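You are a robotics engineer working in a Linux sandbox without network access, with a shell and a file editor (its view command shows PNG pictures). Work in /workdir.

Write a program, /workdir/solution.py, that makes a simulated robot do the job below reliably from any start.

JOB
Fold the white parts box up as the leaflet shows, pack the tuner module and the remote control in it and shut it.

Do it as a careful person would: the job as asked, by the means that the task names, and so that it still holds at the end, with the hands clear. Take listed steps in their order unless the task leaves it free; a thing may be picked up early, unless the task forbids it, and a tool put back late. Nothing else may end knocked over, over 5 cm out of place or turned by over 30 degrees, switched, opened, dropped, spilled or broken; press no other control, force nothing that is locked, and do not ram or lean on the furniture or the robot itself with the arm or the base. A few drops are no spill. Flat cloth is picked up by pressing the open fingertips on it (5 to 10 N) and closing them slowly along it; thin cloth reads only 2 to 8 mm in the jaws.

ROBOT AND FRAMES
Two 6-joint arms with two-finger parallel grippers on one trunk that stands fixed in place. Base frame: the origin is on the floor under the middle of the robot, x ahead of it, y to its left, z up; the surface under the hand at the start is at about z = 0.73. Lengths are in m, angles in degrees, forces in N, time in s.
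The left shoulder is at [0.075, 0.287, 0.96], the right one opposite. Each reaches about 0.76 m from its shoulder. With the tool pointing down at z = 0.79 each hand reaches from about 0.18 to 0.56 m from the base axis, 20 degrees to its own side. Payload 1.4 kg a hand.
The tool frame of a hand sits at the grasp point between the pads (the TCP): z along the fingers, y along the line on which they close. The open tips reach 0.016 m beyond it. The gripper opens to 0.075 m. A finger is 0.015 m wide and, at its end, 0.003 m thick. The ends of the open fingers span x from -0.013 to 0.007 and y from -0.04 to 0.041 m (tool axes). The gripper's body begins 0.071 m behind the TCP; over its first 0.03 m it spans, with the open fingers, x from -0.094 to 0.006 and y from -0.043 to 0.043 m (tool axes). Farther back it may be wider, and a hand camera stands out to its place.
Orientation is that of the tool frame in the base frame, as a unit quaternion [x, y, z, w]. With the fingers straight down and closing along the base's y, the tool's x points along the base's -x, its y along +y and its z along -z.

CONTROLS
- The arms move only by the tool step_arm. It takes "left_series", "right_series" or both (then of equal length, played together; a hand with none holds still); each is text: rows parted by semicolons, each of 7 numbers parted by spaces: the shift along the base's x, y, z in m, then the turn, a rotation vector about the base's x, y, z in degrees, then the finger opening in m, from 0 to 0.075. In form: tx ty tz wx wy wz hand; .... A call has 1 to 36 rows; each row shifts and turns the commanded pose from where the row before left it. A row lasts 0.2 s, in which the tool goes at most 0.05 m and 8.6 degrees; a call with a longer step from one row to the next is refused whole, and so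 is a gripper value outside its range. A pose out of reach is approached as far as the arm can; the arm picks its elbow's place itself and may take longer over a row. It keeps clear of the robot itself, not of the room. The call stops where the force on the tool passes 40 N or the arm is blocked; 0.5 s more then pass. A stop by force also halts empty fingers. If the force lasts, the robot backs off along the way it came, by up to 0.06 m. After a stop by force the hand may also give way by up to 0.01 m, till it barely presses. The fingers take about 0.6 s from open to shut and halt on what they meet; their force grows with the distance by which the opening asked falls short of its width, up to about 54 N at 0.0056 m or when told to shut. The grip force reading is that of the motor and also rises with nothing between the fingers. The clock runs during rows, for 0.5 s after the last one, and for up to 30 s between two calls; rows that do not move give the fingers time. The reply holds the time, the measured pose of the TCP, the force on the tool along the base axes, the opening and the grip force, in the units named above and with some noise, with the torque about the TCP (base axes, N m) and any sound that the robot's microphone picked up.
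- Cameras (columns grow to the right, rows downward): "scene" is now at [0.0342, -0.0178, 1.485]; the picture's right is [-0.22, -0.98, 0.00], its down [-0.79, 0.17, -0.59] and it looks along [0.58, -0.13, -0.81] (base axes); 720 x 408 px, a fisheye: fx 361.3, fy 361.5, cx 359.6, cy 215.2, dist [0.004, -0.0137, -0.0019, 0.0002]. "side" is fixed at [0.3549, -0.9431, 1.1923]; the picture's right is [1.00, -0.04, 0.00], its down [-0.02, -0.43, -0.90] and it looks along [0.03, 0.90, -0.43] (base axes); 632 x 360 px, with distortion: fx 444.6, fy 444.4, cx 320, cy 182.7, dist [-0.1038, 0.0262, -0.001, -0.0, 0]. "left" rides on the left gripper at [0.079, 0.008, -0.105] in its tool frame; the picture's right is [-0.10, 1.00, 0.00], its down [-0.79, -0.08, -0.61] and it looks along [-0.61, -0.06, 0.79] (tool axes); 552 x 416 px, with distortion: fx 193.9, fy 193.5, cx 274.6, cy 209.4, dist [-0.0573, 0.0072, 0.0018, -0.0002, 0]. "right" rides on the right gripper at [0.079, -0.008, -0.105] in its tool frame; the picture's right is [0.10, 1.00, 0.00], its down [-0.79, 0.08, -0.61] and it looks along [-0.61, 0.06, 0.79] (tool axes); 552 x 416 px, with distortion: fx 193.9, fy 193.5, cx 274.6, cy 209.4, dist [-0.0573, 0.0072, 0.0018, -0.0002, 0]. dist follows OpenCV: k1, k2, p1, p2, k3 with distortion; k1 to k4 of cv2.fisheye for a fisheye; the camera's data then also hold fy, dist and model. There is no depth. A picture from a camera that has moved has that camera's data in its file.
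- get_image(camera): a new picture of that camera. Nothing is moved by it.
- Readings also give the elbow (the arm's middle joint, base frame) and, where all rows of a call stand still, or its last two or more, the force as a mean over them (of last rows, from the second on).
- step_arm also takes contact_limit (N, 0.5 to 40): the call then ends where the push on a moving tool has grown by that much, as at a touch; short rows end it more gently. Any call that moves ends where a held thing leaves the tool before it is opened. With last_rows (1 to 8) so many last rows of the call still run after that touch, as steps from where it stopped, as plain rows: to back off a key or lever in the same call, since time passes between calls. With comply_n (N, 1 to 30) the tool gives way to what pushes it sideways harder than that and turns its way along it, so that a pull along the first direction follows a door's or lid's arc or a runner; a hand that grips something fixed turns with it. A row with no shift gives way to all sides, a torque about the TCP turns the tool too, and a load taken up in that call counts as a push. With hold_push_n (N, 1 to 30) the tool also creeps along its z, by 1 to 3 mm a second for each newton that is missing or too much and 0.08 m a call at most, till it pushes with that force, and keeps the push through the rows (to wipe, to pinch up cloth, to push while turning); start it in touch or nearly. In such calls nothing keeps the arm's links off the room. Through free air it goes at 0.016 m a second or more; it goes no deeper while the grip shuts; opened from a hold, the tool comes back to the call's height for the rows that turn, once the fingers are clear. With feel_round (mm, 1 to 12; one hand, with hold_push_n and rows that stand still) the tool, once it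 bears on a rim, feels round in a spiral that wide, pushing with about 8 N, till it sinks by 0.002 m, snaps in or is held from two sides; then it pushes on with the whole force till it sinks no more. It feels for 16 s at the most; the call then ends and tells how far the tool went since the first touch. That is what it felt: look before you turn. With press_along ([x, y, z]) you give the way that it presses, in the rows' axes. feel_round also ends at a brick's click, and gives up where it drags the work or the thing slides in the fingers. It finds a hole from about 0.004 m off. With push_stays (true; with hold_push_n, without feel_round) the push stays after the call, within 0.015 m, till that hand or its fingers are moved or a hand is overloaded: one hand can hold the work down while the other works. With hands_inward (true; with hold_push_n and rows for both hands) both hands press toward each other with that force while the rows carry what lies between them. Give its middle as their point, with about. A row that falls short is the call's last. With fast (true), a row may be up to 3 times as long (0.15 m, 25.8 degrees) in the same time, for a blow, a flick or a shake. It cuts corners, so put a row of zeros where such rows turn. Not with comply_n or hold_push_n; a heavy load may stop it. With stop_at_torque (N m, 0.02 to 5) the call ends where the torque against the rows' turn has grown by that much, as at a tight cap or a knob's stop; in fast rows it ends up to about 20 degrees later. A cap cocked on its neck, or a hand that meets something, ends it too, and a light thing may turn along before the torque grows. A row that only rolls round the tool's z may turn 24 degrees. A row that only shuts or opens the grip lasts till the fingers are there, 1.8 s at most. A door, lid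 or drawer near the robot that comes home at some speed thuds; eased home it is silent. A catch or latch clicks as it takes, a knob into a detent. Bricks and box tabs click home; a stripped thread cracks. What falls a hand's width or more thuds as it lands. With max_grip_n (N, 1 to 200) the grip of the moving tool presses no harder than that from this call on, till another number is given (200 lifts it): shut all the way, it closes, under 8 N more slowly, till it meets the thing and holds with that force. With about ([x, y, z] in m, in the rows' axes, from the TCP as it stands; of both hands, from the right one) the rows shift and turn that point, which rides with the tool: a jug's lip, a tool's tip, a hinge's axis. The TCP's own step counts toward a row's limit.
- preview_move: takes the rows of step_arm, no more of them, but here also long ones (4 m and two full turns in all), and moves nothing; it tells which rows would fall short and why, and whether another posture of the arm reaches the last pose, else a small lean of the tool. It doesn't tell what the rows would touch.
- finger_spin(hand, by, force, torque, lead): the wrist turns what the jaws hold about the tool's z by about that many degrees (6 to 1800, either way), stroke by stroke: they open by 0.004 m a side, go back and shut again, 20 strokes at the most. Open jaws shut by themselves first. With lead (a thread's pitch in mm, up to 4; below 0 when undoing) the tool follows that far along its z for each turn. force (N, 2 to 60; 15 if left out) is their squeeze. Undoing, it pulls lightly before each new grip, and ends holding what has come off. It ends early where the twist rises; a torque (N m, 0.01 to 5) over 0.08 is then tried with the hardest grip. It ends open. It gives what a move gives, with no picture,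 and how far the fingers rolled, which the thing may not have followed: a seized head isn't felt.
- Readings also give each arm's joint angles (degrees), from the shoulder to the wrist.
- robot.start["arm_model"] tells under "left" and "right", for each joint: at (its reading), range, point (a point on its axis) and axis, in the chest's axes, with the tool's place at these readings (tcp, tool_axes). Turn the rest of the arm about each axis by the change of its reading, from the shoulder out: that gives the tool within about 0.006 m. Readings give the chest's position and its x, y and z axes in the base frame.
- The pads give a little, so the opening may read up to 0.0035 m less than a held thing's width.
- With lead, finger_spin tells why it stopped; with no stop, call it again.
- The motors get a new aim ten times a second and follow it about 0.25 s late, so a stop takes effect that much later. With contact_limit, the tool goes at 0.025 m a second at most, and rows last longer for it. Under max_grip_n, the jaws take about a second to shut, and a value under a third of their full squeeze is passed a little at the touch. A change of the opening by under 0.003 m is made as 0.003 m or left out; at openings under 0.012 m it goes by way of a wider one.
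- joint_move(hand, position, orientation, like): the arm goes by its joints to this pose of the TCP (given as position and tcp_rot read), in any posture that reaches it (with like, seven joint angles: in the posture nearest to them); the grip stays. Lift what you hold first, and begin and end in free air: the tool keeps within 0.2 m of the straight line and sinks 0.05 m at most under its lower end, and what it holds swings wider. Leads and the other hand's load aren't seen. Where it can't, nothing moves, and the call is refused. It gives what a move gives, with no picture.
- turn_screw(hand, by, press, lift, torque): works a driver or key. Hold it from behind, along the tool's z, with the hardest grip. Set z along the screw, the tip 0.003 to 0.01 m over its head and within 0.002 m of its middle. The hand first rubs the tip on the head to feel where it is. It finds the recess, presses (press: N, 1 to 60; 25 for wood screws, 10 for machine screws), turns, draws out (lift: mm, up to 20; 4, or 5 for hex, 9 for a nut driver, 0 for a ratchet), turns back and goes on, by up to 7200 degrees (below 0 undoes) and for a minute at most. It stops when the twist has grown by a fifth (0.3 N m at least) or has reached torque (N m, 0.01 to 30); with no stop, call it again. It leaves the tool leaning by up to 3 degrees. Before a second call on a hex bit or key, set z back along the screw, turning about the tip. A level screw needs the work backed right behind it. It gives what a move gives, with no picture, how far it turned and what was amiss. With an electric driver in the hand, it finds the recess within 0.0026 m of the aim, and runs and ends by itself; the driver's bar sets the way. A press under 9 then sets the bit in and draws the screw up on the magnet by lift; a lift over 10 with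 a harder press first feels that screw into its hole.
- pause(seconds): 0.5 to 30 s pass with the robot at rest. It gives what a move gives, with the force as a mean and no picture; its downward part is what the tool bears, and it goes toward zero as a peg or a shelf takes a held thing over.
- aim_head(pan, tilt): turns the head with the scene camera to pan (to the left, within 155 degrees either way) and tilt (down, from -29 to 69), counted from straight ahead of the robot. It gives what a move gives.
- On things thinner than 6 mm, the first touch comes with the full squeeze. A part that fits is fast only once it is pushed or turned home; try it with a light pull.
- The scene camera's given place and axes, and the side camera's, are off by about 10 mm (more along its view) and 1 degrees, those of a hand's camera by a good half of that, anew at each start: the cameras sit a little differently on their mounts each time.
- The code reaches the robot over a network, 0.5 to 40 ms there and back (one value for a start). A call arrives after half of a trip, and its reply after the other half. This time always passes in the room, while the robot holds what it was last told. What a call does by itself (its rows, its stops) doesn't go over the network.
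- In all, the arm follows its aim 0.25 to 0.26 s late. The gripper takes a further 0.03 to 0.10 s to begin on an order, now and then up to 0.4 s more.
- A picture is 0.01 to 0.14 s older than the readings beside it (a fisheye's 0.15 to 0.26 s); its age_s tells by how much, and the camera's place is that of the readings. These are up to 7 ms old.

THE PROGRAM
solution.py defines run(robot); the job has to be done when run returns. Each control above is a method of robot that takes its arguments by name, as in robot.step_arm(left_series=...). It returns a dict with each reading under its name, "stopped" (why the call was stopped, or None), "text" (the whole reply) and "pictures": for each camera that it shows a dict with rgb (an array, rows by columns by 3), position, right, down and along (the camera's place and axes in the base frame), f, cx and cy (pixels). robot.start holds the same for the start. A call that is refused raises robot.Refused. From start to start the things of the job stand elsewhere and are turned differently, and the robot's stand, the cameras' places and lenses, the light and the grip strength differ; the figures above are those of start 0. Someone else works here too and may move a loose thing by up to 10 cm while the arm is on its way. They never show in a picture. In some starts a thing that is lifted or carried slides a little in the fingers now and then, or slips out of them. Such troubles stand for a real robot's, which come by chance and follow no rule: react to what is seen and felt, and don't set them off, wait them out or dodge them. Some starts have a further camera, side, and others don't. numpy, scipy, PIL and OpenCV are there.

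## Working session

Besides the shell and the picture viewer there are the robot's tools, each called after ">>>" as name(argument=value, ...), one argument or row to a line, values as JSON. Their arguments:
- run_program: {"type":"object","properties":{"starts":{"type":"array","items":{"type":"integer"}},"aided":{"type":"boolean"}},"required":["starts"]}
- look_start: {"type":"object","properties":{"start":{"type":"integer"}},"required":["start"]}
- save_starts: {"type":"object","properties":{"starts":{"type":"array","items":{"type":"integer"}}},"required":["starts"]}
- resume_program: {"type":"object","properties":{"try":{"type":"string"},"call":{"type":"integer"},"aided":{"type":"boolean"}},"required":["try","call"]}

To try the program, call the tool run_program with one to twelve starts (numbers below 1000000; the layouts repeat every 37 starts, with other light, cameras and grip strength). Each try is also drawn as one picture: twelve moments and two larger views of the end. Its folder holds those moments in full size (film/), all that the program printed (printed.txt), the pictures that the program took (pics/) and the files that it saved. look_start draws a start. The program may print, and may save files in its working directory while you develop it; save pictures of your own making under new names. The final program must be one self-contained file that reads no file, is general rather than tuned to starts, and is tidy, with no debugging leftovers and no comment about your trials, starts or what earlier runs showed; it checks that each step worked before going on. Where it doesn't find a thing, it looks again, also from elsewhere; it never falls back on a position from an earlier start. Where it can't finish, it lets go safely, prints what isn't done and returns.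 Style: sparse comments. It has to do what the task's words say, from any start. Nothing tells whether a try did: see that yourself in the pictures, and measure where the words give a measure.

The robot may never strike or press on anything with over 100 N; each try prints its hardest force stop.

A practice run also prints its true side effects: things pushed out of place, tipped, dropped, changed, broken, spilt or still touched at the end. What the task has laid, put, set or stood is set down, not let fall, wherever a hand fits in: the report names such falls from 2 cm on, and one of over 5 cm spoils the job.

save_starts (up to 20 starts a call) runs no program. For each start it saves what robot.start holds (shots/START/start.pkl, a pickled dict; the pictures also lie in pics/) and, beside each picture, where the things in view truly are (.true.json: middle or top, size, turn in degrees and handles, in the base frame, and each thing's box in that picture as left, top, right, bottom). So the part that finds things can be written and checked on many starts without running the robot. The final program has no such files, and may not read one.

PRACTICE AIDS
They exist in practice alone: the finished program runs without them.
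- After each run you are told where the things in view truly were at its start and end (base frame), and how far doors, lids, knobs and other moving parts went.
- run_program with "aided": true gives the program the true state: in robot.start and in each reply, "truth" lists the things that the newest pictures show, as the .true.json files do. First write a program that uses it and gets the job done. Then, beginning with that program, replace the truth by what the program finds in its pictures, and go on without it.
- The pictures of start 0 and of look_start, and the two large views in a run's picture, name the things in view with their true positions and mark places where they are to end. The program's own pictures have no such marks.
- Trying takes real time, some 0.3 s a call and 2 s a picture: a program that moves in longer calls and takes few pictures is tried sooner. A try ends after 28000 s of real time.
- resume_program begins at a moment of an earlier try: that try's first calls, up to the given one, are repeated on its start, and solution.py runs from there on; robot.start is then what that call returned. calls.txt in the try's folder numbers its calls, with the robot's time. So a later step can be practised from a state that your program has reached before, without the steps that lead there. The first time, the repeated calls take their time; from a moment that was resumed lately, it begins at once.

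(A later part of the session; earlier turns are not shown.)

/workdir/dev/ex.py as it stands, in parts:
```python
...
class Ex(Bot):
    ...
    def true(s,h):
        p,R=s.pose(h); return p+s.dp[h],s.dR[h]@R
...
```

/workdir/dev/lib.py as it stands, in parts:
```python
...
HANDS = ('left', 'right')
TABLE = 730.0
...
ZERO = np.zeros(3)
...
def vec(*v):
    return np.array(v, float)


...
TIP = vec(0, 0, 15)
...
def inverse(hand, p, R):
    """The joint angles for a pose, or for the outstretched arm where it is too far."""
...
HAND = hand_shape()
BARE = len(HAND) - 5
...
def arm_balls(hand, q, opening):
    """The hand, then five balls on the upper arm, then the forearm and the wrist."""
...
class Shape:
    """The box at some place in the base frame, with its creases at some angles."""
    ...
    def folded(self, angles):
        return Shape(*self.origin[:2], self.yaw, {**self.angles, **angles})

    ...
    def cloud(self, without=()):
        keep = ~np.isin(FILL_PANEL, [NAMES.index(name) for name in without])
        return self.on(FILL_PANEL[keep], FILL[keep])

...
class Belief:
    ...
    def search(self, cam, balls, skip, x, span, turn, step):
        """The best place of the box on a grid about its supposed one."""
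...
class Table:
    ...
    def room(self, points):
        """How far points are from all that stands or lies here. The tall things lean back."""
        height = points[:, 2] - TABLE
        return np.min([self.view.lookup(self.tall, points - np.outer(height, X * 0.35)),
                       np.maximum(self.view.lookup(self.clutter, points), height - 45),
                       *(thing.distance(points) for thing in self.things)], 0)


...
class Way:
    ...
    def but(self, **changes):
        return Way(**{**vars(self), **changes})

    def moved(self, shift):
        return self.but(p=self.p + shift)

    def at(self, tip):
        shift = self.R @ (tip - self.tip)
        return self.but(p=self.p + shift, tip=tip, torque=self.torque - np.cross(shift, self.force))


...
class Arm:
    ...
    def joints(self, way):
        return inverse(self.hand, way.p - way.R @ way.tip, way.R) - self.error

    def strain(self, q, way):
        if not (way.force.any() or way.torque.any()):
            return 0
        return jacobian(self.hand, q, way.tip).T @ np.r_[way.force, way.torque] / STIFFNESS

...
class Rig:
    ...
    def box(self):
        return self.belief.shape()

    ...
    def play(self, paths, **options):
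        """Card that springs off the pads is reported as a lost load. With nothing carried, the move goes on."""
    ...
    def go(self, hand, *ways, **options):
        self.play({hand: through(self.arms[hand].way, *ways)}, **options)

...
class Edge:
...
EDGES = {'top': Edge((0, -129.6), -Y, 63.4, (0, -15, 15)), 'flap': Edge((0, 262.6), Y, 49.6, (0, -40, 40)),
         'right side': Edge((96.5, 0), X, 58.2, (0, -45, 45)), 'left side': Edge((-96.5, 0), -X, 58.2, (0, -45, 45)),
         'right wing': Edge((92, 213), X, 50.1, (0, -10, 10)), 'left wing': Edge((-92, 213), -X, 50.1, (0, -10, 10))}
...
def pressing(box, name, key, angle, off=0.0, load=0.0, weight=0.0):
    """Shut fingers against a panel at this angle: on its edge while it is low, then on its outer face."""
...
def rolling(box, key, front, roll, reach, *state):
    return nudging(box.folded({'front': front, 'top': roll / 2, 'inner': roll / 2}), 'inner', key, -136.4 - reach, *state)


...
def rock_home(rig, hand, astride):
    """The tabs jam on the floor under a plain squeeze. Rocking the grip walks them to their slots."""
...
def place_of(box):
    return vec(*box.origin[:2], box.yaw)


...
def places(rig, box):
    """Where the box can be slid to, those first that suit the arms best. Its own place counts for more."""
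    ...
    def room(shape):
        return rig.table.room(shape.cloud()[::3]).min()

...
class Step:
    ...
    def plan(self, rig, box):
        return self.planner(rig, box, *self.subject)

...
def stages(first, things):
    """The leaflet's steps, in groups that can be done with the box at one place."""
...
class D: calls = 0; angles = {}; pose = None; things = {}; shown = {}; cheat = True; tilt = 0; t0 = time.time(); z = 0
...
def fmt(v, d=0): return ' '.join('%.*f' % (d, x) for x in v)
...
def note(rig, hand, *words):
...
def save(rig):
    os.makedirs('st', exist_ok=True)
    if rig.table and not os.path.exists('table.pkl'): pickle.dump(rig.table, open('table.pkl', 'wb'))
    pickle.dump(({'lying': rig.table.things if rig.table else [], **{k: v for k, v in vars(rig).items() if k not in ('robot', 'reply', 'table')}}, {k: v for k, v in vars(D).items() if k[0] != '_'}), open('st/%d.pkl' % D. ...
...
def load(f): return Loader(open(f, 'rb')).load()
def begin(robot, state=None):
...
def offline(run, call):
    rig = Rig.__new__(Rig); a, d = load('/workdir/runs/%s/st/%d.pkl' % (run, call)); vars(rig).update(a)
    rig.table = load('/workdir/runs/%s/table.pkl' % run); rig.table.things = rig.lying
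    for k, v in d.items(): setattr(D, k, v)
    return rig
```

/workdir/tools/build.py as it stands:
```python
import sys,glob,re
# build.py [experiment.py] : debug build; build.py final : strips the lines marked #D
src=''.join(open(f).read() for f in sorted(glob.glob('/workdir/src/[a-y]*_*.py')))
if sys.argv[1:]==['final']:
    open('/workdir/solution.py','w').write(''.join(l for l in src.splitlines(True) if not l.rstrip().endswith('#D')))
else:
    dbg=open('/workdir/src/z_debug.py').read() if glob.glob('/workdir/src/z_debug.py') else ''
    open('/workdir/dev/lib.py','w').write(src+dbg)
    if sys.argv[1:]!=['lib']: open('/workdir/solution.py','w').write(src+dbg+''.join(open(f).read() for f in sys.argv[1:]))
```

```bash
cd /workdir; cat > /tmp/q.py <<'E'
import sys,re,glob
sys.path.insert(0,'/workdir/dev')
from lib import *
print(sorted(int(p.split('/')[-1][:-4]) for p in glob.glob('/workdir/runs/065_start83/st/*.pkl'))[:5])
rig=offline('065_start83',10); rig.failed=set(); box=rig.box
print(place_of(box), 'room', rig.table.room(box.cloud()[::3]).min())
P=list(places(rig,box)); print(len(P), [fmt(p) for p in P[:30]])
for side in HANDS:
    st=stages(side,rig.things)[0]
    print(side,[ '%.2f'%s.plan(rig,box.folded({side+' side':62} if k else {}))[0] for k,s in enumerate(st)])
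for x in (500,480,460,440,420,400):
    print(x,[ '%d'%rig.table.room(Shape(x,y,box.yaw,box.angles).cloud()[::3]).min() for y in (-25,0,25,50,75,100,125,150)])
for x in (500,480,460,440,420):
    for side in HANDS:
        b=Shape(x,75,box.yaw,box.angles); st=stages(side,rig.things)[0]
        print(x,side,[ '%.2f'%s.plan(rig,b.folded({side+' side':62} if k else {}))[0] for k,s in enumerate(st)])
E
OMP_NUM_THREADS=1 python /tmp/q.py; sed -n 84,112p src/cb_table.py; ls runs/065_start83/pics | head -5
```

```text
[1, 5, 8, 9, 10]
[516.3  97.6 151.5] room 12.205466859728617
1 ['516 98 151']
left ['-1.60', '0.27']
right ['-1.13', '1.00']
500 ['0', '0', '0', '0', '0', '10', '0', '0']
480 ['0', '0', '0', '0', '0', '9', '0', '0']
460 ['0', '0', '0', '0', '0', '3', '0', '0']
440 ['0', '0', '0', '0', '0', '0', '0', '0']
420 ['0', '0', '0', '0', '0', '0', '0', '0']
400 ['0', '0', '0', '0', '0', '0', '0', '0']
500 left ['-1.60', '0.59']
500 right ['-1.00', '1.00']
480 left ['-1.02', '1.00']
480 right ['0.02', '1.00']
460 left ['-1.09', '1.00']
460 right ['0.15', '1.00']
440 left ['0.07', '0.96']
440 right ['0.27', '1.00']
420 left ['0.22', '1.00']
420 right ['0.91', '1.00']

class Table:
    """Its front edge, how far each place is from tall things and from any clutter, and the things lying on it."""

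    def __init__(self, cam, shape, balls):
        view = self.view = TopView(cam, shape, balls, vec(450, 0, TABLE), 750, 5)
        xs, ys = view.points[:, 0, 0], view.points[0, :, 1]
        strip = abs(ys) < 380
        light = np.array([np.median(row[bare]) if bare.sum() > 20 else 0 for row, bare in zip(view.light[:, strip], view.bare[:, strip])])
        drops = (light[:-3] < light[3:] - 0.2) & (light[:-3] < -0.25) & (xs[3:] < shape.origin[0] - 40)
        self.edge = max(xs[:-3][drops], default=180) + 5
        strange = view.bare & (view.grey > 0.5) & (view.points[..., 0] > self.edge + 15)
        strange = np.uint8(strange & (view.distances(view.seen & ~view.bare) > 10))
        tall = cv2.morphologyEx(strange, cv2.MORPH_OPEN, np.ones((11, 11))) > 0
        self.tall, self.small = view.distances(tall), cv2.morphologyEx(strange, cv2.MORPH_OPEN, np.ones((2, 2))) > 0
        self.clutter, self.things = view.distances(self.small), []
        self.foot = min(view.points[tall & (abs(ys) < 250) & (xs > shape.origin[0])[:, None], 0], default=800)

    def single_out(self, thing):
        self.small &= norm(self.view.points - thing.p, axis=-1) > thing.length / 2 + 25
        self.clutter = self.view.distances(self.small)
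        self.things.append(thing)

    def room(self, points):
        """How far points are from all that stands or lies here. The tall things lean back."""
        height = points[:, 2] - TABLE
        return np.min([self.view.lookup(self.tall, points - np.outer(height, X * 0.35)),
                       np.maximum(self.view.lookup(self.clutter, points), height - 45),
                       *(thing.distance(points) for thing in self.things)], 0)
000_left.json
000_left.png
000_right.json
000_right.png
000_scene.json
```

```bash
cd /workdir; python - <<'E'
from PIL import Image
import glob
f=sorted(glob.glob('runs/065_start83/pics/*scene.png'))[1]
Image.open(f).resize((1080,612)).save('view/g.png'); print(f)
E
```

```text
runs/065_start83/pics/005_scene.png
```

View /workdir/view/g.png

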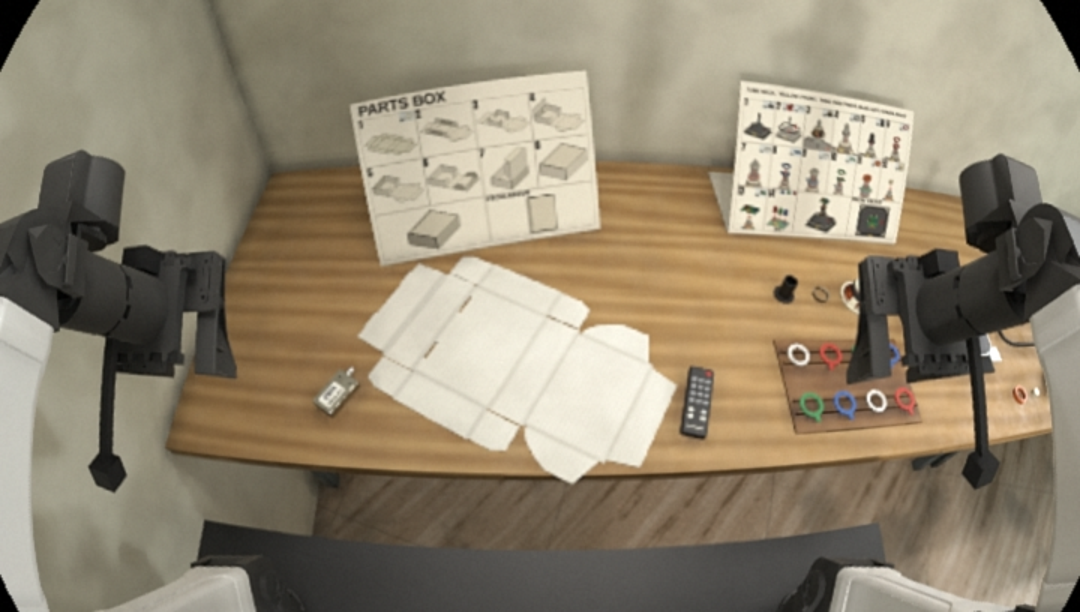

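```bash
cd /workdir; cat src/h_pack.py; sed -n 36,83p src/cb_table.py; cat /tmp/p.py
```

```text
# ---------------------------------------------------------------- packing

def grasping(spot, camera, tilt, opening, lean=0):
    R = rot(rot(Z * camera) @ X * lean) @ attitude(camera, camera, tilt)
    return Way(spot + Z * (2.5 + abs(sin(lean)) * opening / 2), R, TIP + X * 6 * np.sign(tilt), opening)


def taking(thing, key, opening=OPEN):
    turn, tilt, twist, off, lean = key[:5]
    return grasping(thing.p + rot(Z * (thing.yaw + turn)) @ X * off, thing.yaw + turn + twist, tilt, opening, lean)


def putting(box, thing, key, height=0.0, opening=Thing.width):
    return grasping(box.point(0, thing.place, CARD + height), box.yaw + key[5], key[1], opening)


def plan_put(rig, box, thing):
    card = box.standing()
    margin, option = best([Option(rig, hand, (turn, tilt), [putting(box, thing, (0, tilt, 0, 0, 0, turn), z) for z in (0, 75)], card)
                           for hand, turn, tilt in itertools.product(HANDS, (0, 180), (20, 5, 35))])
    return min(margin, (norm((card - thing.p)[:, :2], axis=1).min() - 62) / 40), option


def plan_pack(rig, box, thing):
    """The grip, and the least height at which the thing can be carried to its place."""
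    options, card, shadow = [], box.standing(), box.shadow()
    for hand, turn, put, tilt in itertools.product(HANDS, (0, 180), (0, 180), (20, 5, 35, -10)):
        key = turn, tilt, 0, 0, 0, put
        first, last = taking(thing, key), putting(box, thing, key)
        ends = min(Option(rig, hand, key, [first, first.moved(Z * 60)], shadow, spare=10).margin,
                   Option(rig, hand, key, [last, last.moved(Z * 60)], card).margin)
        for height in (76, 120, 170, card[:, 2].max() - TABLE + 20) if ends > 0 or not options else ():
            path = through(first.moved(Z * height).but(opening=Thing.width), last.moved(Z * height))
            option = Option(rig, hand, (*key, height), path[::2], card, abs(tilt - 20) / 40 + height / 100, spare=10)
            load = [way.p + rot(Z * azimuth(way.R[:, 0])) @ X * t for way in path for t in np.linspace(-0.5, 0.5, 6) * (thing.length - 30)]
            option.limit(ends, (cdist(np.add(load, Z * 14), card).min() - 23) / 6)
            options.append(option)
    return best(options)


def plan_fetch(rig, box, thing):
    """A grip on a thing that is too far or too awkward to pack, and a nearer place to slide it to."""
    options, card = [], np.r_[box.cloud(), box.shadow()]
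    for hand, turn, tilt, twist, off, lean in itertools.product(
            HANDS, (0, 180), (20, 35, 45, -10), (0, -20, 20, -35, 35), (0, thing.length / 2 - 20), (0, -8, 8)):
        first = taking(thing, (turn, tilt, twist, off, lean))
        cost = abs(tilt - 20) / 100 + abs(twist) / 70 + off / 150 + abs(lean) / 20
        options.append(Option(rig, hand, (turn, tilt, twist, off, lean), [first, first.moved(Z * 35)], card, cost, spare=10))
    margin, option = best(options)
    hand, first = option.hand, taking(thing, option.key, Thing.width)
    home, goals = vec(400, 330 if hand == 'left' else -330, TABLE), []
    for way, length, turn in itertools.product(range(0, 360, 30), (25, 60, 100, 140), (0, -25, 25)):
        last = first.moved(rot(Z * way) @ X * length).but(R=rot(Z * turn) @ first.R)
        path = line(first, last, 4)
        load = np.array([w.p + rot(Z * azimuth(w.R[:, 0])) @ X * (option.key[3] + t * thing.length) for w in path for t in (-0.4, 0, 0.4)])
        goal = Option(rig, hand, (way, length, turn), path, card, norm(last.p - home) / 50 + abs(wrap(azimuth(last.R[:, 0]) - 180)) / 60, spare=10)
        goal.limit(0.4, (rig.table.room(load) - 25) / 15, (cdist(load, card) - 30) / 15, (load[:, 0] - rig.table.edge - 25) / 15)
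        goals.append(goal)
    room, goal = best(goals)
    return min(margin, room), option, goal


def sight(rig, thing, shot, centre, span):
    name, picture, q, balls = shot
    found = thing.seek(rig.belief.camera(name, picture, q), rig.box, balls, rig.table.edge, centre, span)
    note_thing(rig, thing, name, found)  #D
    return found


def locate(rig, thing):
    """Looks for a thing all over the table, from one viewpoint after another."""
    for pan, name in ((0, 'scene'), (None, 'left'), (None, 'right'), (None, 'scene'), (30, 'scene'), (-30, 'scene')):
        rig.park() if pan is None else rig.stand_back(pan)
        if sight(rig, thing, rig.shot(name), vec(450, 0, TABLE), 680):
            return
    raise Trouble(f'the {thing.name} was not found')


def take(rig, thing, option):
    """Grips a thing, looking again and again on the way down. Gives up if it no longer lies as planned."""
    hand, key, arm, planned = option.hand, option.key, rig.arms[option.hand], copy.copy(thing)
    rig.park()
    rig.travel({hand: taking(thing, key).moved(Z * 75)})
    for span, lower in ((130, 32), (130, 24), (40, None)):
        rig.rest(hand)
        last = thing.p
        if not sight(rig, thing, rig.shot(hand), thing.p, span):
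            raise Trouble(f'the {thing.name} is not where it was')
        if norm(thing.p - planned.p) > 50 or abs(thing.yaw - planned.yaw) > 20 or lower is None and norm(thing.p - last) > 25:
            rig.go(hand, arm.way.moved(Z * max(TABLE + 75 - arm.way.p[2], 0)))
            return False
        way = taking(thing, key)
        if lower == 32:
            rig.go(hand, way.moved(Z * 60), way.moved(Z * lower))
        elif lower:
            rig.go(hand, way.moved(Z * lower), way.moved(Z * 8), way, way.but(force=-Z * 3), way.but(force=-Z * 6))
            here = arm.here()
            note(rig, hand, 'touched')  #D
            finger = Y * OPEN / 2 * -np.sign(here.R[2, 1])
            rig.belief.touch(hand, arm.q, here.tip + finger, TABLE)
            here = arm.here()
            rig.go(hand, here, here.moved(Z * 4))
    rig.go(hand, way.moved(Z * 1), way)
    rig.play({hand: [taking(thing, key, 0.0)] * 7}, max_grip_n=30)
    note(rig, hand, 'grasped')  #D
    if not 12 < arm.width < 50:
        raise Trouble(f'the grip missed the {thing.name}')
    rig.carrying = hand, arm.way
    return True


def set_down(rig, hand, way, opening):
    width = rig.arms[hand].width
    rig.go(hand, way.moved(Z * 4), way, way.but(force=-Z * 4))
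    note(rig, hand, 'put')  #D
    held, rig.carrying, free = rig.arms[hand].width > 12, None, way.but(opening=min(max(opening, width + 7), OPEN))
    rig.play({hand: [free] * 3 + line(free, free.moved(Z * 80), 5)}, max_grip_n=200)
    return held


def fetch(rig, thing):
    margin, option, goal = plan_fetch(rig, rig.box, thing)
    note(rig, None, 'FETCH', option.hand, option.key, goal.key, round(margin, 2))  #D
    if margin < 0:
        raise Trouble(f'the {thing.name} is out of reach')
    if take(rig, thing, option):
        (way, length, turn), first = goal.key, rig.arms[option.hand].way
        last = first.moved(rot(Z * way) @ X * length).but(R=rot(Z * turn) @ first.R)
        rig.play({option.hand: line(first, last, 10)})
        set_down(rig, option.hand, last, OPEN)
        thing.yaw = azimuth(-last.R[:, 0])
        thing.p = (last.p + rot(Z * thing.yaw) @ X * -option.key[3]) * (1, 1, 0) + Z * TABLE
        if not sight(rig, thing, rig.shot(option.hand), thing.p, 80):
            raise Trouble(f'the {thing.name} is not where it was put')


def pack(rig, thing, _):
    rig.table.things = [lying for lying in rig.table.things if lying is not thing]
    for _ in range(5):
        margin, option = plan_pack(rig, rig.box, thing)
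        note(rig, None, 'PACK', option.hand, option.key, round(margin, 2))  #D
        if margin < 0.15:
            fetch(rig, thing)
        elif take(rig, thing, option):
            break
    else:
        raise Trouble(f'the {thing.name} could not be taken')
    hand, key, height, thing.lifted = option.hand, option.key, option.key[6], True
    rig.watch()

    def over(height):
        return putting(rig.box, thing, key, height, 0.0)
    rig.go(hand, rig.arms[hand].way.moved(Z * height), over(height), over(76))
    rig.look(hand)
    if rig.arms[hand].width < 12:
        raise Trouble(f'the {thing.name} slipped out')
    rig.go(hand, over(70), over(25))
    thing.packed = set_down(rig, hand, over(0), 0)
    rig.park(hand)
    note(rig, None, 'packed', thing.packed, fmt((vec(*D.things[thing.name]['centre']) * 1000 - Shape(*D.pose, {}).origin) @ Shape(*D.pose, {}).axes) if D.things else '')  #D

    def __init__(self, name, length, dark, place):
        self.name, self.length, self.dark, self.place = name, length, dark, place
        self.p, self.yaw, self.lifted, self.packed = None, 0.0, False, False

    def corners(self, yaw):
        return np.array(list(itertools.product((-self.length / 2, self.length / 2), (-21, 21), [0]))) @ rot(Z * yaw).T

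    def distance(self, points):
        local = abs((points - self.p - Z * 8) @ rot(Z * self.yaw)) - (self.length / 2 + 6, 21, 9)
        return norm(np.maximum(local, 0), axis=-1)

    def match(self, view, cam, like, unlike, yaws):
        """The best fit of the silhouette: its score, place and yaw."""
        look, half, found = view.points.mean((0, 1)) - cam.p, int(119 / view.step), []
        for yaw in yaws:
            rays = look + np.r_[self.corners(yaw) + Z * 8, self.corners(yaw) - Z * 8]
            corners = ((rays * look[2] / rays[:, 2:] - look)[:, 1::-1] / view.step + half) * 16
            inside = np.zeros((2 * half + 1,) * 2, np.uint8)
            cv2.fillConvexPoly(inside, cv2.convexHull(np.int32(corners.round())), 1, cv2.LINE_8, 4)
            ring = (view.distances(inside > 0) <= 14) & (inside == 0)
            good, bad = (cv2.filter2D(np.float32(image), -1, np.float32(mask / mask.sum()))[half:-half, half:-half]
                         for image, mask in ((like, inside), (unlike, ring)))
            i, j = np.unravel_index((good - bad).argmax(), good.shape)
            found.append((good[i, j] - bad[i, j], view.points[i + half, j + half] * (1, 1, 0) + Z * TABLE, yaw))
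        return max(found, key=lambda f: f[0])

    def seek(self, cam, shape, balls, edge, centre, span):
        """Looks for the thing on the table about this place, and keeps what it finds."""
        yaws = np.arange(0, 180, 7.5)
        for span, step in ((span, 4), (24, 1.5)):
            view = TopView(cam, shape, balls, centre + Z * 8, span + 120, step)
            plain = view.bare & (view.points[..., 0] > edge - 10)
            dark = np.clip((view.mean_light(plain * (1 - view.grey), 35) - view.mean_light(plain * view.grey, 14)) / 0.3, 0, 1)
            like = plain * view.grey * (1 - 0.35 * abs(dark - self.dark))
            self.score, centre, yaw = self.match(view, cam, like, np.where(plain, view.grey, 0.4), yaws)
            yaws = yaw + np.arange(-12, 12.1, 1.5)
        if self.score > 0.5:
            self.p, self.yaw = centre, self.yaw + wrap(2 * (yaw - self.yaw)) / 2
        return self.score > 0.5

    def lies_in(self, cam, shape, balls):
        """Whether it shows on the box's floor: as a dark patch, or as marks on the plain card."""
        view = TopView(cam, shape, balls, shape.point(0, 0, CARD), 100, 2)
        floor = view.distances(~view.floor) > 8
        marks = abs(view.light - view.mean_light(floor, 60 if self.dark else 8)) > (0.5 if self.dark else 0.07)
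        return (floor & marks).sum() * view.step ** 2 > 900

import sys; sys.path.insert(0,'/workdir/dev')
from lib import *
import glob,time
from multiprocessing import Pool
def one(d):
    P=load(sorted(glob.glob(d+'/p_*scene.pkl'))[0]); cam=P['cam']; cam.develop(); B=P['belief']; t=time.time()
    rig=Rig.__new__(Rig); a,_=load(d+'/st/1.pkl'); vars(rig).update(a); rig.belief=B; rig.failed=set()
    for arm in rig.arms.values(): arm.belief=B
    B.update('scene',cam,None,P['balls'],ANYWHERE); c=B.camera('scene',cam,None)
    things=[Thing('tuner module',70,False,-17),Thing('remote control',120,True,33)]
    rig.table=Table(c,B.shape(),P['balls'])
    for th in things: th.seek(c,B.shape(),P['balls'],rig.table.edge,vec(450,0,TABLE),680); rig.table.single_out(th)
    first = max(HANDS, key=lambda side: plan_fold(rig, rig.box, side + ' side')[1].worth)
    out=[d[14:],'e%.0f'%rig.table.edge,fmt(place_of(rig.box)),first]
    for g,group in enumerate(stages(first,things)):
        out.append('|')
        for k,st in enumerate(group):
            m=st.plan(rig,rig.box)[0]
            if (k==0 and g) or m<0.3*st.need:
                try: goal=choose_place(rig,group[k:])
                except Trouble as e: out.append('NOPLACE'); goal=None
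                if goal: B.x[18:21]=goal; out.append('['+fmt(goal)+']'); m=st.plan(rig,rig.box)[0]
            out.append('%.1f'%m)
            if not st.usual:
                th=st.subject[0]; rig.table.things.remove(th); m,o=plan_pack(rig,rig.box,th); out.append('(%.1f t%d h%d)'%(m,o.key[1],o.key[6]))
                if m<0.15: m,o,gl=plan_fetch(rig,rig.box,th); out.append('F(%.1f %s %s)'%(m,o.key,gl.key))
            for n,v in st.usual.items(): B.expect(n,v,1)
    return ' '.join(out)+' %.0fs'%(time.time()-t)
if __name__=='__main__':
    with Pool(2) as p:
        for r in p.imap(one,sorted(glob.glob('runs/060_*'))): print(r,flush=True)
```

```bash
cd /workdir; ls shots | tr '\n' ' '; ls shots/9 shots/9/pics; python - <<'E'
import json
d=json.load(open('/workdir/shots/9/pics/000_scene.true.json')); print(type(d)); 
for t in (d if isinstance(d,list) else d.get('things',[]))[:3]: print(t)
E
sed -n 1,35p src/cb_table.py
```

```text
0 1 10 11 12 13 14 15 16 17 18 19 2 20 21 22 23 24 25 26 27 28 29 3 30 31 32 33 34 35 36 4 5 6 7 8 9 shots/9:
pics
start.pkl

shots/9/pics:
000_left.json
000_left.png
000_left.true.json
000_right.json
000_right.png
000_right.true.json
000_scene.json
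000_scene.png
000_scene.true.json
000_side.json
000_side.png
000_side.true.json
<class 'dict'>
{'name': 'white parts box', 'centre': [0.521, 0.099, 0.731], 'size': [0.193, 0.143, 0.003], 'yaw': 152.0, 'tilt': 0, 'foot_top_z': [0.73, 0.733], 'box': [256, 98, 344, 179]}
{'name': 'tuner module', 'centre': [0.424, 0.322, 0.738], 'size': [0.042, 0.084, 0.017], 'yaw': 58.0, 'tilt': 0, 'foot_top_z': [0.73, 0.747], 'box': [204, 162, 225, 197]}
{'name': 'white parts box inside', 'top': [0.52, 0.098, 0.733], 'size': [0.166, 0.106], 'yaw': 152.0}


class TopView:
    """A picture laid out on a level square: how grey and how light each place is, beside the wood."""

    def __init__(self, cam, shape, balls, centre, span, step):
        line = np.arange(-span, span + 1, step)
        self.step, self.points = step, centre + np.stack(np.meshgrid(line, line, [0], indexing='ij'), -1)[:, :, 0]
        points, size = self.points.reshape(-1, 3), (len(line), len(line))
        far = norm(points - cam.p, axis=1)
        rays, at = (points - cam.p) / far[:, None], cam.project(self.points)
        self.seen = (cam.sees(points) & ~hidden(cam.p, rays, far, balls)).reshape(size)
        hits = shape.hits(cam.p, rays)
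        self.floor = self.seen & (np.isfinite(hits[0]) & (hits.argmin(0) == 0)).reshape(size)
        self.bare = self.seen & (self.distances(np.isfinite(hits.min(0)).reshape(size)) > 5)
        warmth, light = sample(cam.warmth, at), sample(cam.light, at)
        wood = self.bare & (warmth > np.percentile(warmth[self.seen], 80) - 0.08) if self.seen.any() else self.seen
        wood = wood if wood.any() else np.ones(size, bool)
        self.grey = np.clip((np.median(warmth[wood]) - warmth - 0.04) / 0.12, 0, 1)
        self.light = light - np.median(light[wood])

    def distances(self, mask):
        return cv2.distanceTransform(np.uint8(~mask), cv2.DIST_L2, 5).clip(0, 1000) * self.step

    def mean_light(self, weight, radius):
        light, weight = (cv2.GaussianBlur(np.float32(image), (0, 0), radius / self.step) for image in (self.light * weight, weight))
        return light / (weight + 1e-3)

    def lookup(self, image, points):
        return sample(image, ((points - self.points[0, 0]) / self.step)[..., 1::-1])


class Thing:
    """Something to pack, and the Y of its place in the box. Its yaw is that of its long axis."""
    width = 42.0
```

```bash
cd /workdir; cat > /tmp/q.py <<'E'
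import sys,re,glob
sys.path.insert(0,'/workdir/dev')
from lib import *
print([c for c in sorted(int(p.split('/')[-1][:-4]) for p in glob.glob('/workdir/runs/065_start85/st/*.pkl')) if 52<c<70])
rig=offline('065_start85',62); rig.failed=set(); box=rig.box
L,R=rig.arms['left'],rig.arms['right']
def rep(a,b,tag):
    d=cdist(a[:,:3],b[:,:3])-a[:,3:]-b[:,3]; i,j=np.unravel_index(d.argmin(),d.shape); print(tag,'%.0f'%d.min(),i,j,len(HAND),BARE,fmt(a[i]),'|',fmt(b[j]))
key=(45,90,-10,0)
hc=arm_balls('right',inverse('right',*R.command),0); hm=arm_balls('right',R.q,0)
for st in ((110,0,1),(136,0,1),(140,0,1,5),(145,0,1,10)):
    w=pressing(box,'left side',key,*st); q=L.joints(w); aim=q+L.strain(q,w)
    rep(arm_balls('left',q,0),hm,'meas-meas'); rep(arm_balls('left',aim,0),hm,'cmd-meas');rep(arm_balls('left',aim,0),hc,'cmd-cmd'); print()
print(L.error,R.error)
E
OMP_NUM_THREADS=1 python /tmp/q.py; sed -n 62,66p runs/065_start85/calls.txt | cut -c1-150
```

```text
[53, 54, 56, 57, 58, 60, 61, 62, 65, 66, 67, 68, 69]
meas-meas 48 51 65 52 47 496 78 909 24 | 390 113 924 40
cmd-meas 37 51 65 52 47 481 78 898 24 | 390 113 924 40
cmd-cmd 52 36 65 52 47 446 172 855 14 | 373 95 848 40

meas-meas 34 51 65 52 47 477 77 898 24 | 390 113 924 40
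cmd-meas 26 51 65 52 47 462 77 883 24 | 390 113 924 40
cmd-cmd 33 51 65 52 47 462 77 883 24 | 373 95 848 40

meas-meas 33 51 65 52 47 475 77 895 24 | 390 113 924 40
cmd-meas 25 51 34 52 47 446 81 861 24 | 394 71 826 14
cmd-cmd 11 51 65 52 47 446 81 861 24 | 373 95 848 40

meas-meas 32 51 65 52 47 473 76 892 24 | 390 113 924 40
cmd-meas 1 51 34 52 47 428 84 840 24 | 394 71 826 14
cmd-cmd -8 51 65 52 47 428 84 840 24 | 373 95 848 40

[ 0.1  0.2 -0.3 -1.3  0.4  0.3] [-0.5  0.3 -0.2 -0.7 -0.2 -0.2]
62 96.2 s joint_move
63 96.3 s get_image
64 100.7 s step_arm
65 101.5 s joint_move
66 103.4 s step_arm
```

```bash
cd /workdir; cat > exp/e.py <<'E'
def show(rig, hand, *w):
    D.shown = {k: v for k, v in D.shown.items() if k not in ('top', 'inner', 'front', 'left side', 'right side')}
    note(rig, hand, *w, 'grip', rig.reply[hand + '_grip_force'])
PALM = vec(-88, 0, -64)
def palming(box, side, pitch, push):
    way = rolling(box, (40 * side, side, pitch), 90, 180, 36, 0, 10).at(PALM)
    return way.but(p=way.p + Z * (TABLE + 64 - way.p[2]) + box.way(0, 7), opening=28.0, force=-Z * push, torque=ZERO)
def run(robot):
  try:
    rig = begin(robot, ('065_start79', 250))
    hand, key = 'left', (0, 1, 0)
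    astride = rolling(rig.box, key, 90, 180, 42, 0, 10).at(TIP)
    rig.play({hand: [astride.but(opening=28.0).moved(rig.box.way(0, 7, 5))] * 3}, max_grip_n=200); show(rig, hand, 'caged')
    rig.go(hand, palming(rig.box, 1, -20, 0).moved(Z * 6).but(force=rig.box.way(4, 0))); show(rig, hand, 'pitched')
    for f in (10, 18, 24, 30):
        rig.go(hand, palming(rig.box, 1, -20, f)); show(rig, hand, 'press', f)
    rig.go(hand, palming(rig.box, 1, -20, 0)); show(rig, hand, 'eased')
    rig.go(hand, astride.but(opening=28.0, force=rig.box.way(-4, 0)).moved(rig.box.way(0, 7))); show(rig, hand, 'back')
    print(rock_home(rig, hand, astride))
  except Trouble as e: print('TROUBLE', e)
E
python tools/build.py exp/e.py
```

```text
(no output)
```

>>> resume_program(
  try="065_start79",
  call=250,
  aided=true,
)

```text
start 79: the program ran to its end; ended at 554 s after 23 calls; force stops 0; side effects: parts box is still touched; picture: runs/073_start79/film.png
truly, at the start (base frame, m): white parts box middle [0.44, 0.106, 0.731], turned 165.0 degrees; tuner module middle [0.508, 0.433, 0.738], turned 137.0 degrees; white parts box inside top [0.44, 0.104, 0.733], turned 165.0 degrees; remote control middle [0.445, -0.348, 0.738], turned 84.0 degrees; green magnet ring middle [0.338, -0.486, 0.745], turned -78.0 degrees; blue magnet ring middle [0.338, -0.552, 0.745], turned -78.0 degrees; spacer ring middle [0.438, -0.485, 0.745], turned -90.0 degrees; red magnet ring middle [0.433, -0.55, 0.745], turned -105.0 degrees; spacer ring middle [0.343, -0.619, 0.745], turned -90.0 degrees; ring board middle [0.388, -0.585, 0.737], turned -90.0 degrees; green magnet ring middle [0.433, -0.618, 0.745], turned -105.0 degrees; red magnet ring middle [0.338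, -0.686, 0.745], turned -78.0 degrees; white parts box right front ear middle [0.344, 0.233, 0.731], turned to -0.0 degrees (shut 90.0, open 0.0); white parts box lid flap middle [0.366, -0.172, 0.731], turned to -0.0 degrees (shut 90.0, open 0.0); blue magnet ring middle [0.433, -0.684, 0.745], turned -105.0 degrees; magnet carrier middle [0.578, -0.5, 0.751], turned -90.0 degrees
truly, at the end (base frame, m): white parts box middle [0.39, 0.029, 0.731], turned 179.0 degrees; tuner module middle [0.508, 0.433, 0.738], turned 137.0 degrees; white parts box inside top [0.39, 0.027, 0.733], turned 179.0 degrees; remote control middle [0.445, -0.348, 0.738], turned 84.0 degrees; white parts box inner wall middle [0.392, 0.11, 0.795], turned to 70.3 degrees (shut 90.0, open 0.0); white parts box back wall middle [0.388, -0.072, 0.732], turned to 0.3 degrees (shut 90.0, open 0.0); white parts box wall top middle [0.393, 0.136, 0.781], turned to 34.6 degrees (shut 90.0, open 0.0); white parts box right back ear middle [0.319, -0.034, 0.762], turned to 97.0 degrees (shut 90.0, open 0.0); white parts box left back ear middle [0.46, -0.038, 0.764], turned to 97.1 degrees (shut 90.0, open 0.0); white parts box front wall middle [0.392, 0.118, 0.754], turned to 51.9 degrees (shut 90.0, open 0.0); white parts box right front ear middle [0.323, 0.1, 0.762], turned to 85.8 degrees (shut 90.0, open 0.0); white parts box left front ear middle [0.463, 0.098, 0.764], turned to 84.3 degrees (shut 90.0, open 0.0); white parts box right side middle [0.292, 0.031, 0.761], turned to 86.2 degrees (shut 90.0, open 0.0); white parts box left side middle [0.491, 0.026, 0.76], turned to 82.1 degrees (shut 90.0, open 0.0); white parts box lid middle [0.385, -0.168, 0.732], turned to -0.3 degrees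 (shut 90.0, open 0.0); white parts box right lid wing middle [0.272, -0.168, 0.732], turned to 0.1 degrees (shut 90.0, open 0.0)
truly, parts that move: white parts box right front ear turns from 90 (shut) to 0 (open) degrees: -0 at the start, -0 to 90 on the way, 85.8 at the end; white parts box lid flap turns from 90 (shut) to 0 (open) degrees: -0 at the start, -0 to -0 on the way, -0 at the end; white parts box inner wall turns from 90 (shut) to 0 (open) degrees: 121 at the start, 70.3 to 122 on the way, 70.3 at the end; white parts box front wall turns from 90 (shut) to 0 (open) degrees: 90.5 at the start, 51.9 to 90.5 on the way, 51.9 at the end; white parts box wall top turns from 90 (shut) to 0 (open) degrees: 58.5 at the start, 34.6 to 65.8 on the way, 34.6 at the end; white parts box back wall turns from 90 (shut) to 0 (open) degrees: 0.1 at the start, 0.1 to 0.3 on the way, 0.3 at the end; white parts box right back ear turns from 90 (shut) to 0 (open) degrees: 97.1 at the start, 97 to 97.1 on the way, 97 at the end; white parts box left back ear turns from 90 (shut) to 0 (open) degrees: 97.2 at the start, 97.1 to 97.2 on the way, 97.1 at the end
```

```bash
cd /workdir; cut -c1-200 runs/073_start79/log.txt
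```

```text
251 caged grip 0.9 | l tip -2 -59 26 err -2 4 3 F -0 -0 -2 g 27.6 | Rside 88 inner 109 top 45 front 89 Lside 88
252 pitched grip 1.3 | l tip -62 -58 71 err 2 4 1 F 3 -1 -1 g 27.8 | Rside 87 inner 112 top 42 front 89 Lside 87
253 press 10 grip 0.5 | l tip -62 -62 66 err 2 1 2 F -1 -1 -14 g 27.6 | Rside 87 inner 110 top 47 front 89 Lside 87
254 press 18 grip 1.9 | l tip -61 -62 64 err 3 1 0 F -1 -1 -20 g 27.8 | Rside 87 inner 103 top 54 front 89 Lside 87
255 press 24 grip 1.8 | l tip -61 -62 63 err 3 1 -1 F -1 -1 -24 g 27.8 | Rside 87 inner 98 top 59 front 89 Lside 87
256 press 30 grip 1.8 | l tip -60 -62 62 err 4 1 -2 F -1 -1 -28 g 27.8 | Rside 87 inner 92 top 66 front 89 Lside 87
257 eased grip 0.2 | l tip -63 -60 66 err 2 2 2 F -2 -1 -3 g 27.6 | Rside 88 inner 96 top 62 front 89 Lside 87
258 back grip 1.4 | l tip -10 -59 18 err -10 4 1 F -3 -0 -2 g 27.8 | Rside 87 inner 108 top 50 front 89 Lside 87
260 rocked | l tip -5 -68 12 err -5 2 -6 F 0 -0 -1 g 8.7 | inner 120 top 60
261 rocked | l tip -5 -68 11 err -5 2 -6 F 0 -0 -2 g 8.7 |
262 rocked | l tip -5 -68 11 err -5 2 -7 F 0 -0 -1 g 8.7 |
263 rocked | l tip -6 -68 11 err -6 2 -7 F 0 -0 -0 g 8.7 |
264 rocked | l tip -5 -68 10 err -5 2 -7 F 0 -0 0 g 8.7 |
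265 rocked | l tip -5 -68 10 err -5 2 -8 F 0 -0 0 g 8.7 |
266 rocked | l tip -5 -68 9 err -5 2 -8 F 0 -0 0 g 8.7 |
267 rocked | l tip -5 -68 10 err -5 2 -8 F 0 -0 -1 g 8.5 |
268 rocked | l tip -5 -68 9 err -5 2 -8 F 0 -0 -0 g 8.5 |
269 rocked | l tip -5 -68 9 err -5 1 -9 F 0 -0 -0 g 8.5 |
270 rocked | l tip -5 -68 9 err -5 1 -9 F 0 -0 -0 g 8.5 |
271 rocked | l tip -5 -67 9 err -5 3 -9 F 0 -0 0 g 8.5 |
273 open | l tip 1 -67 87 err 1 2 -1 F -1 -0 4 g 29.7 | RFear 86 inner 70 top 35 front 52 Lside 82
False
```

```bash
cd /workdir; cat > /tmp/ear.py <<'E'
import glob,re,sys,collections
rows=collections.defaultdict(list)
for f in sorted(glob.glob('/workdir/runs/%s*/log.txt' % sys.argv[1])):
    A={}; key=None
    for l in open(f):
        if 'VISION' in l or '>>' in l: continue
        for k,v in re.findall(r'\b([RL]side|[RL][FB]ear) (-?\d+)', '|'.join(l.split('|')[1:])): A[k]=int(v)
        m=re.search(r'== fold in the (\w+) (\w+) ear \((\w+), (.*?)\) \(', l)
        if m: key=m[4]; S=m[1][0].upper(); E=S+m[2][0].upper()+'ear'; s0,e0=A.get(S+'side'),A.get(E,0); first=True
        elif '==' in l: key=None
        if key and first and (' cracked ' in l or 'Trying' in l):
            first=False
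            rows[key].append('%s/%d>%s'%(s0,e0,'JAM' if 'Trying' in l else '%d/%d'%(A.get(S+'side'),A.get(E,0))))
for k in sorted(rows): print(k,'::',' '.join(rows[k]))
E
python /tmp/ear.py '06[35]'
```

```text
-1, 30, 12, -20 :: 86/-23>JAM
-1, 30, 12, 0 :: 82/-23>JAM 86/-8>86/78 86/-8>89/35
-1, 41, 12, 0 :: 80/-23>JAM
-1, 41, 3, -20 :: 83/-23>JAM
-1, 41, 3, 0 :: 81/-14>84/72 80/-14>84/72 82/-4>82/71 87/-30>JAM 82/-30>JAM 80/-14>87/67 80/-9>84/77 86/-8>83/75 80/-8>84/73 80/-2>83/68 86/-13>82/72 79/-13>82/73 79/-1>84/69 87/-11>82/72 80/-11>84/74 73/-5>84/72 86/-12>86/72 85/-7>83/72 85/-6>83/73 81/-6>81/73 82/-1>85/65 80/-8>84/75 75/-1>82/70 85/-5>82/73 79/-5>84/72 79/-1>83/71 85/-7>83/71 80/-7>83/71 82/-13>84/75 81/-8>83/70 85/-5>83/70 83/-5>87/72 82/-1>82/71 81/-1>83/69 79/-8>82/71 90/-29>JAM 81/-29>JAM 81/-22>JAM 91/5>91/75 79/-8>83/70 83/-8>83/69 80/-8>82/71 81/-1>81/70 85/-4>83/70 78/-4>85/73 85/-5>83/75 82/-5>84/70
-1, 41, 3, 20 :: 83/-23>JAM
1, 0, 3, 0 :: 87/-29>JAM
1, 15, 12, 0 :: 79/-7>74/72 84/-1>76/73
1, 15, 3, -20 :: 87/-24>87/73 86/22>82/63
1, 15, 3, 0 :: 80/-14>80/74 86/-9>77/72 84/-2>80/71 75/-12>78/73 73/-8>73/71 82/-1>79/74 86/-8>77/72 81/-1>78/71 86/-13>76/69 85/-8>80/74 84/-1>80/75 78/-1>78/70 84/-8>82/70
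1, 30, 12, 0 :: 85/-4>83/69
1, 30, 3, 0 :: 84/-4>80/72 84/-1>79/71 90/4>83/72 84/-1>81/72
```

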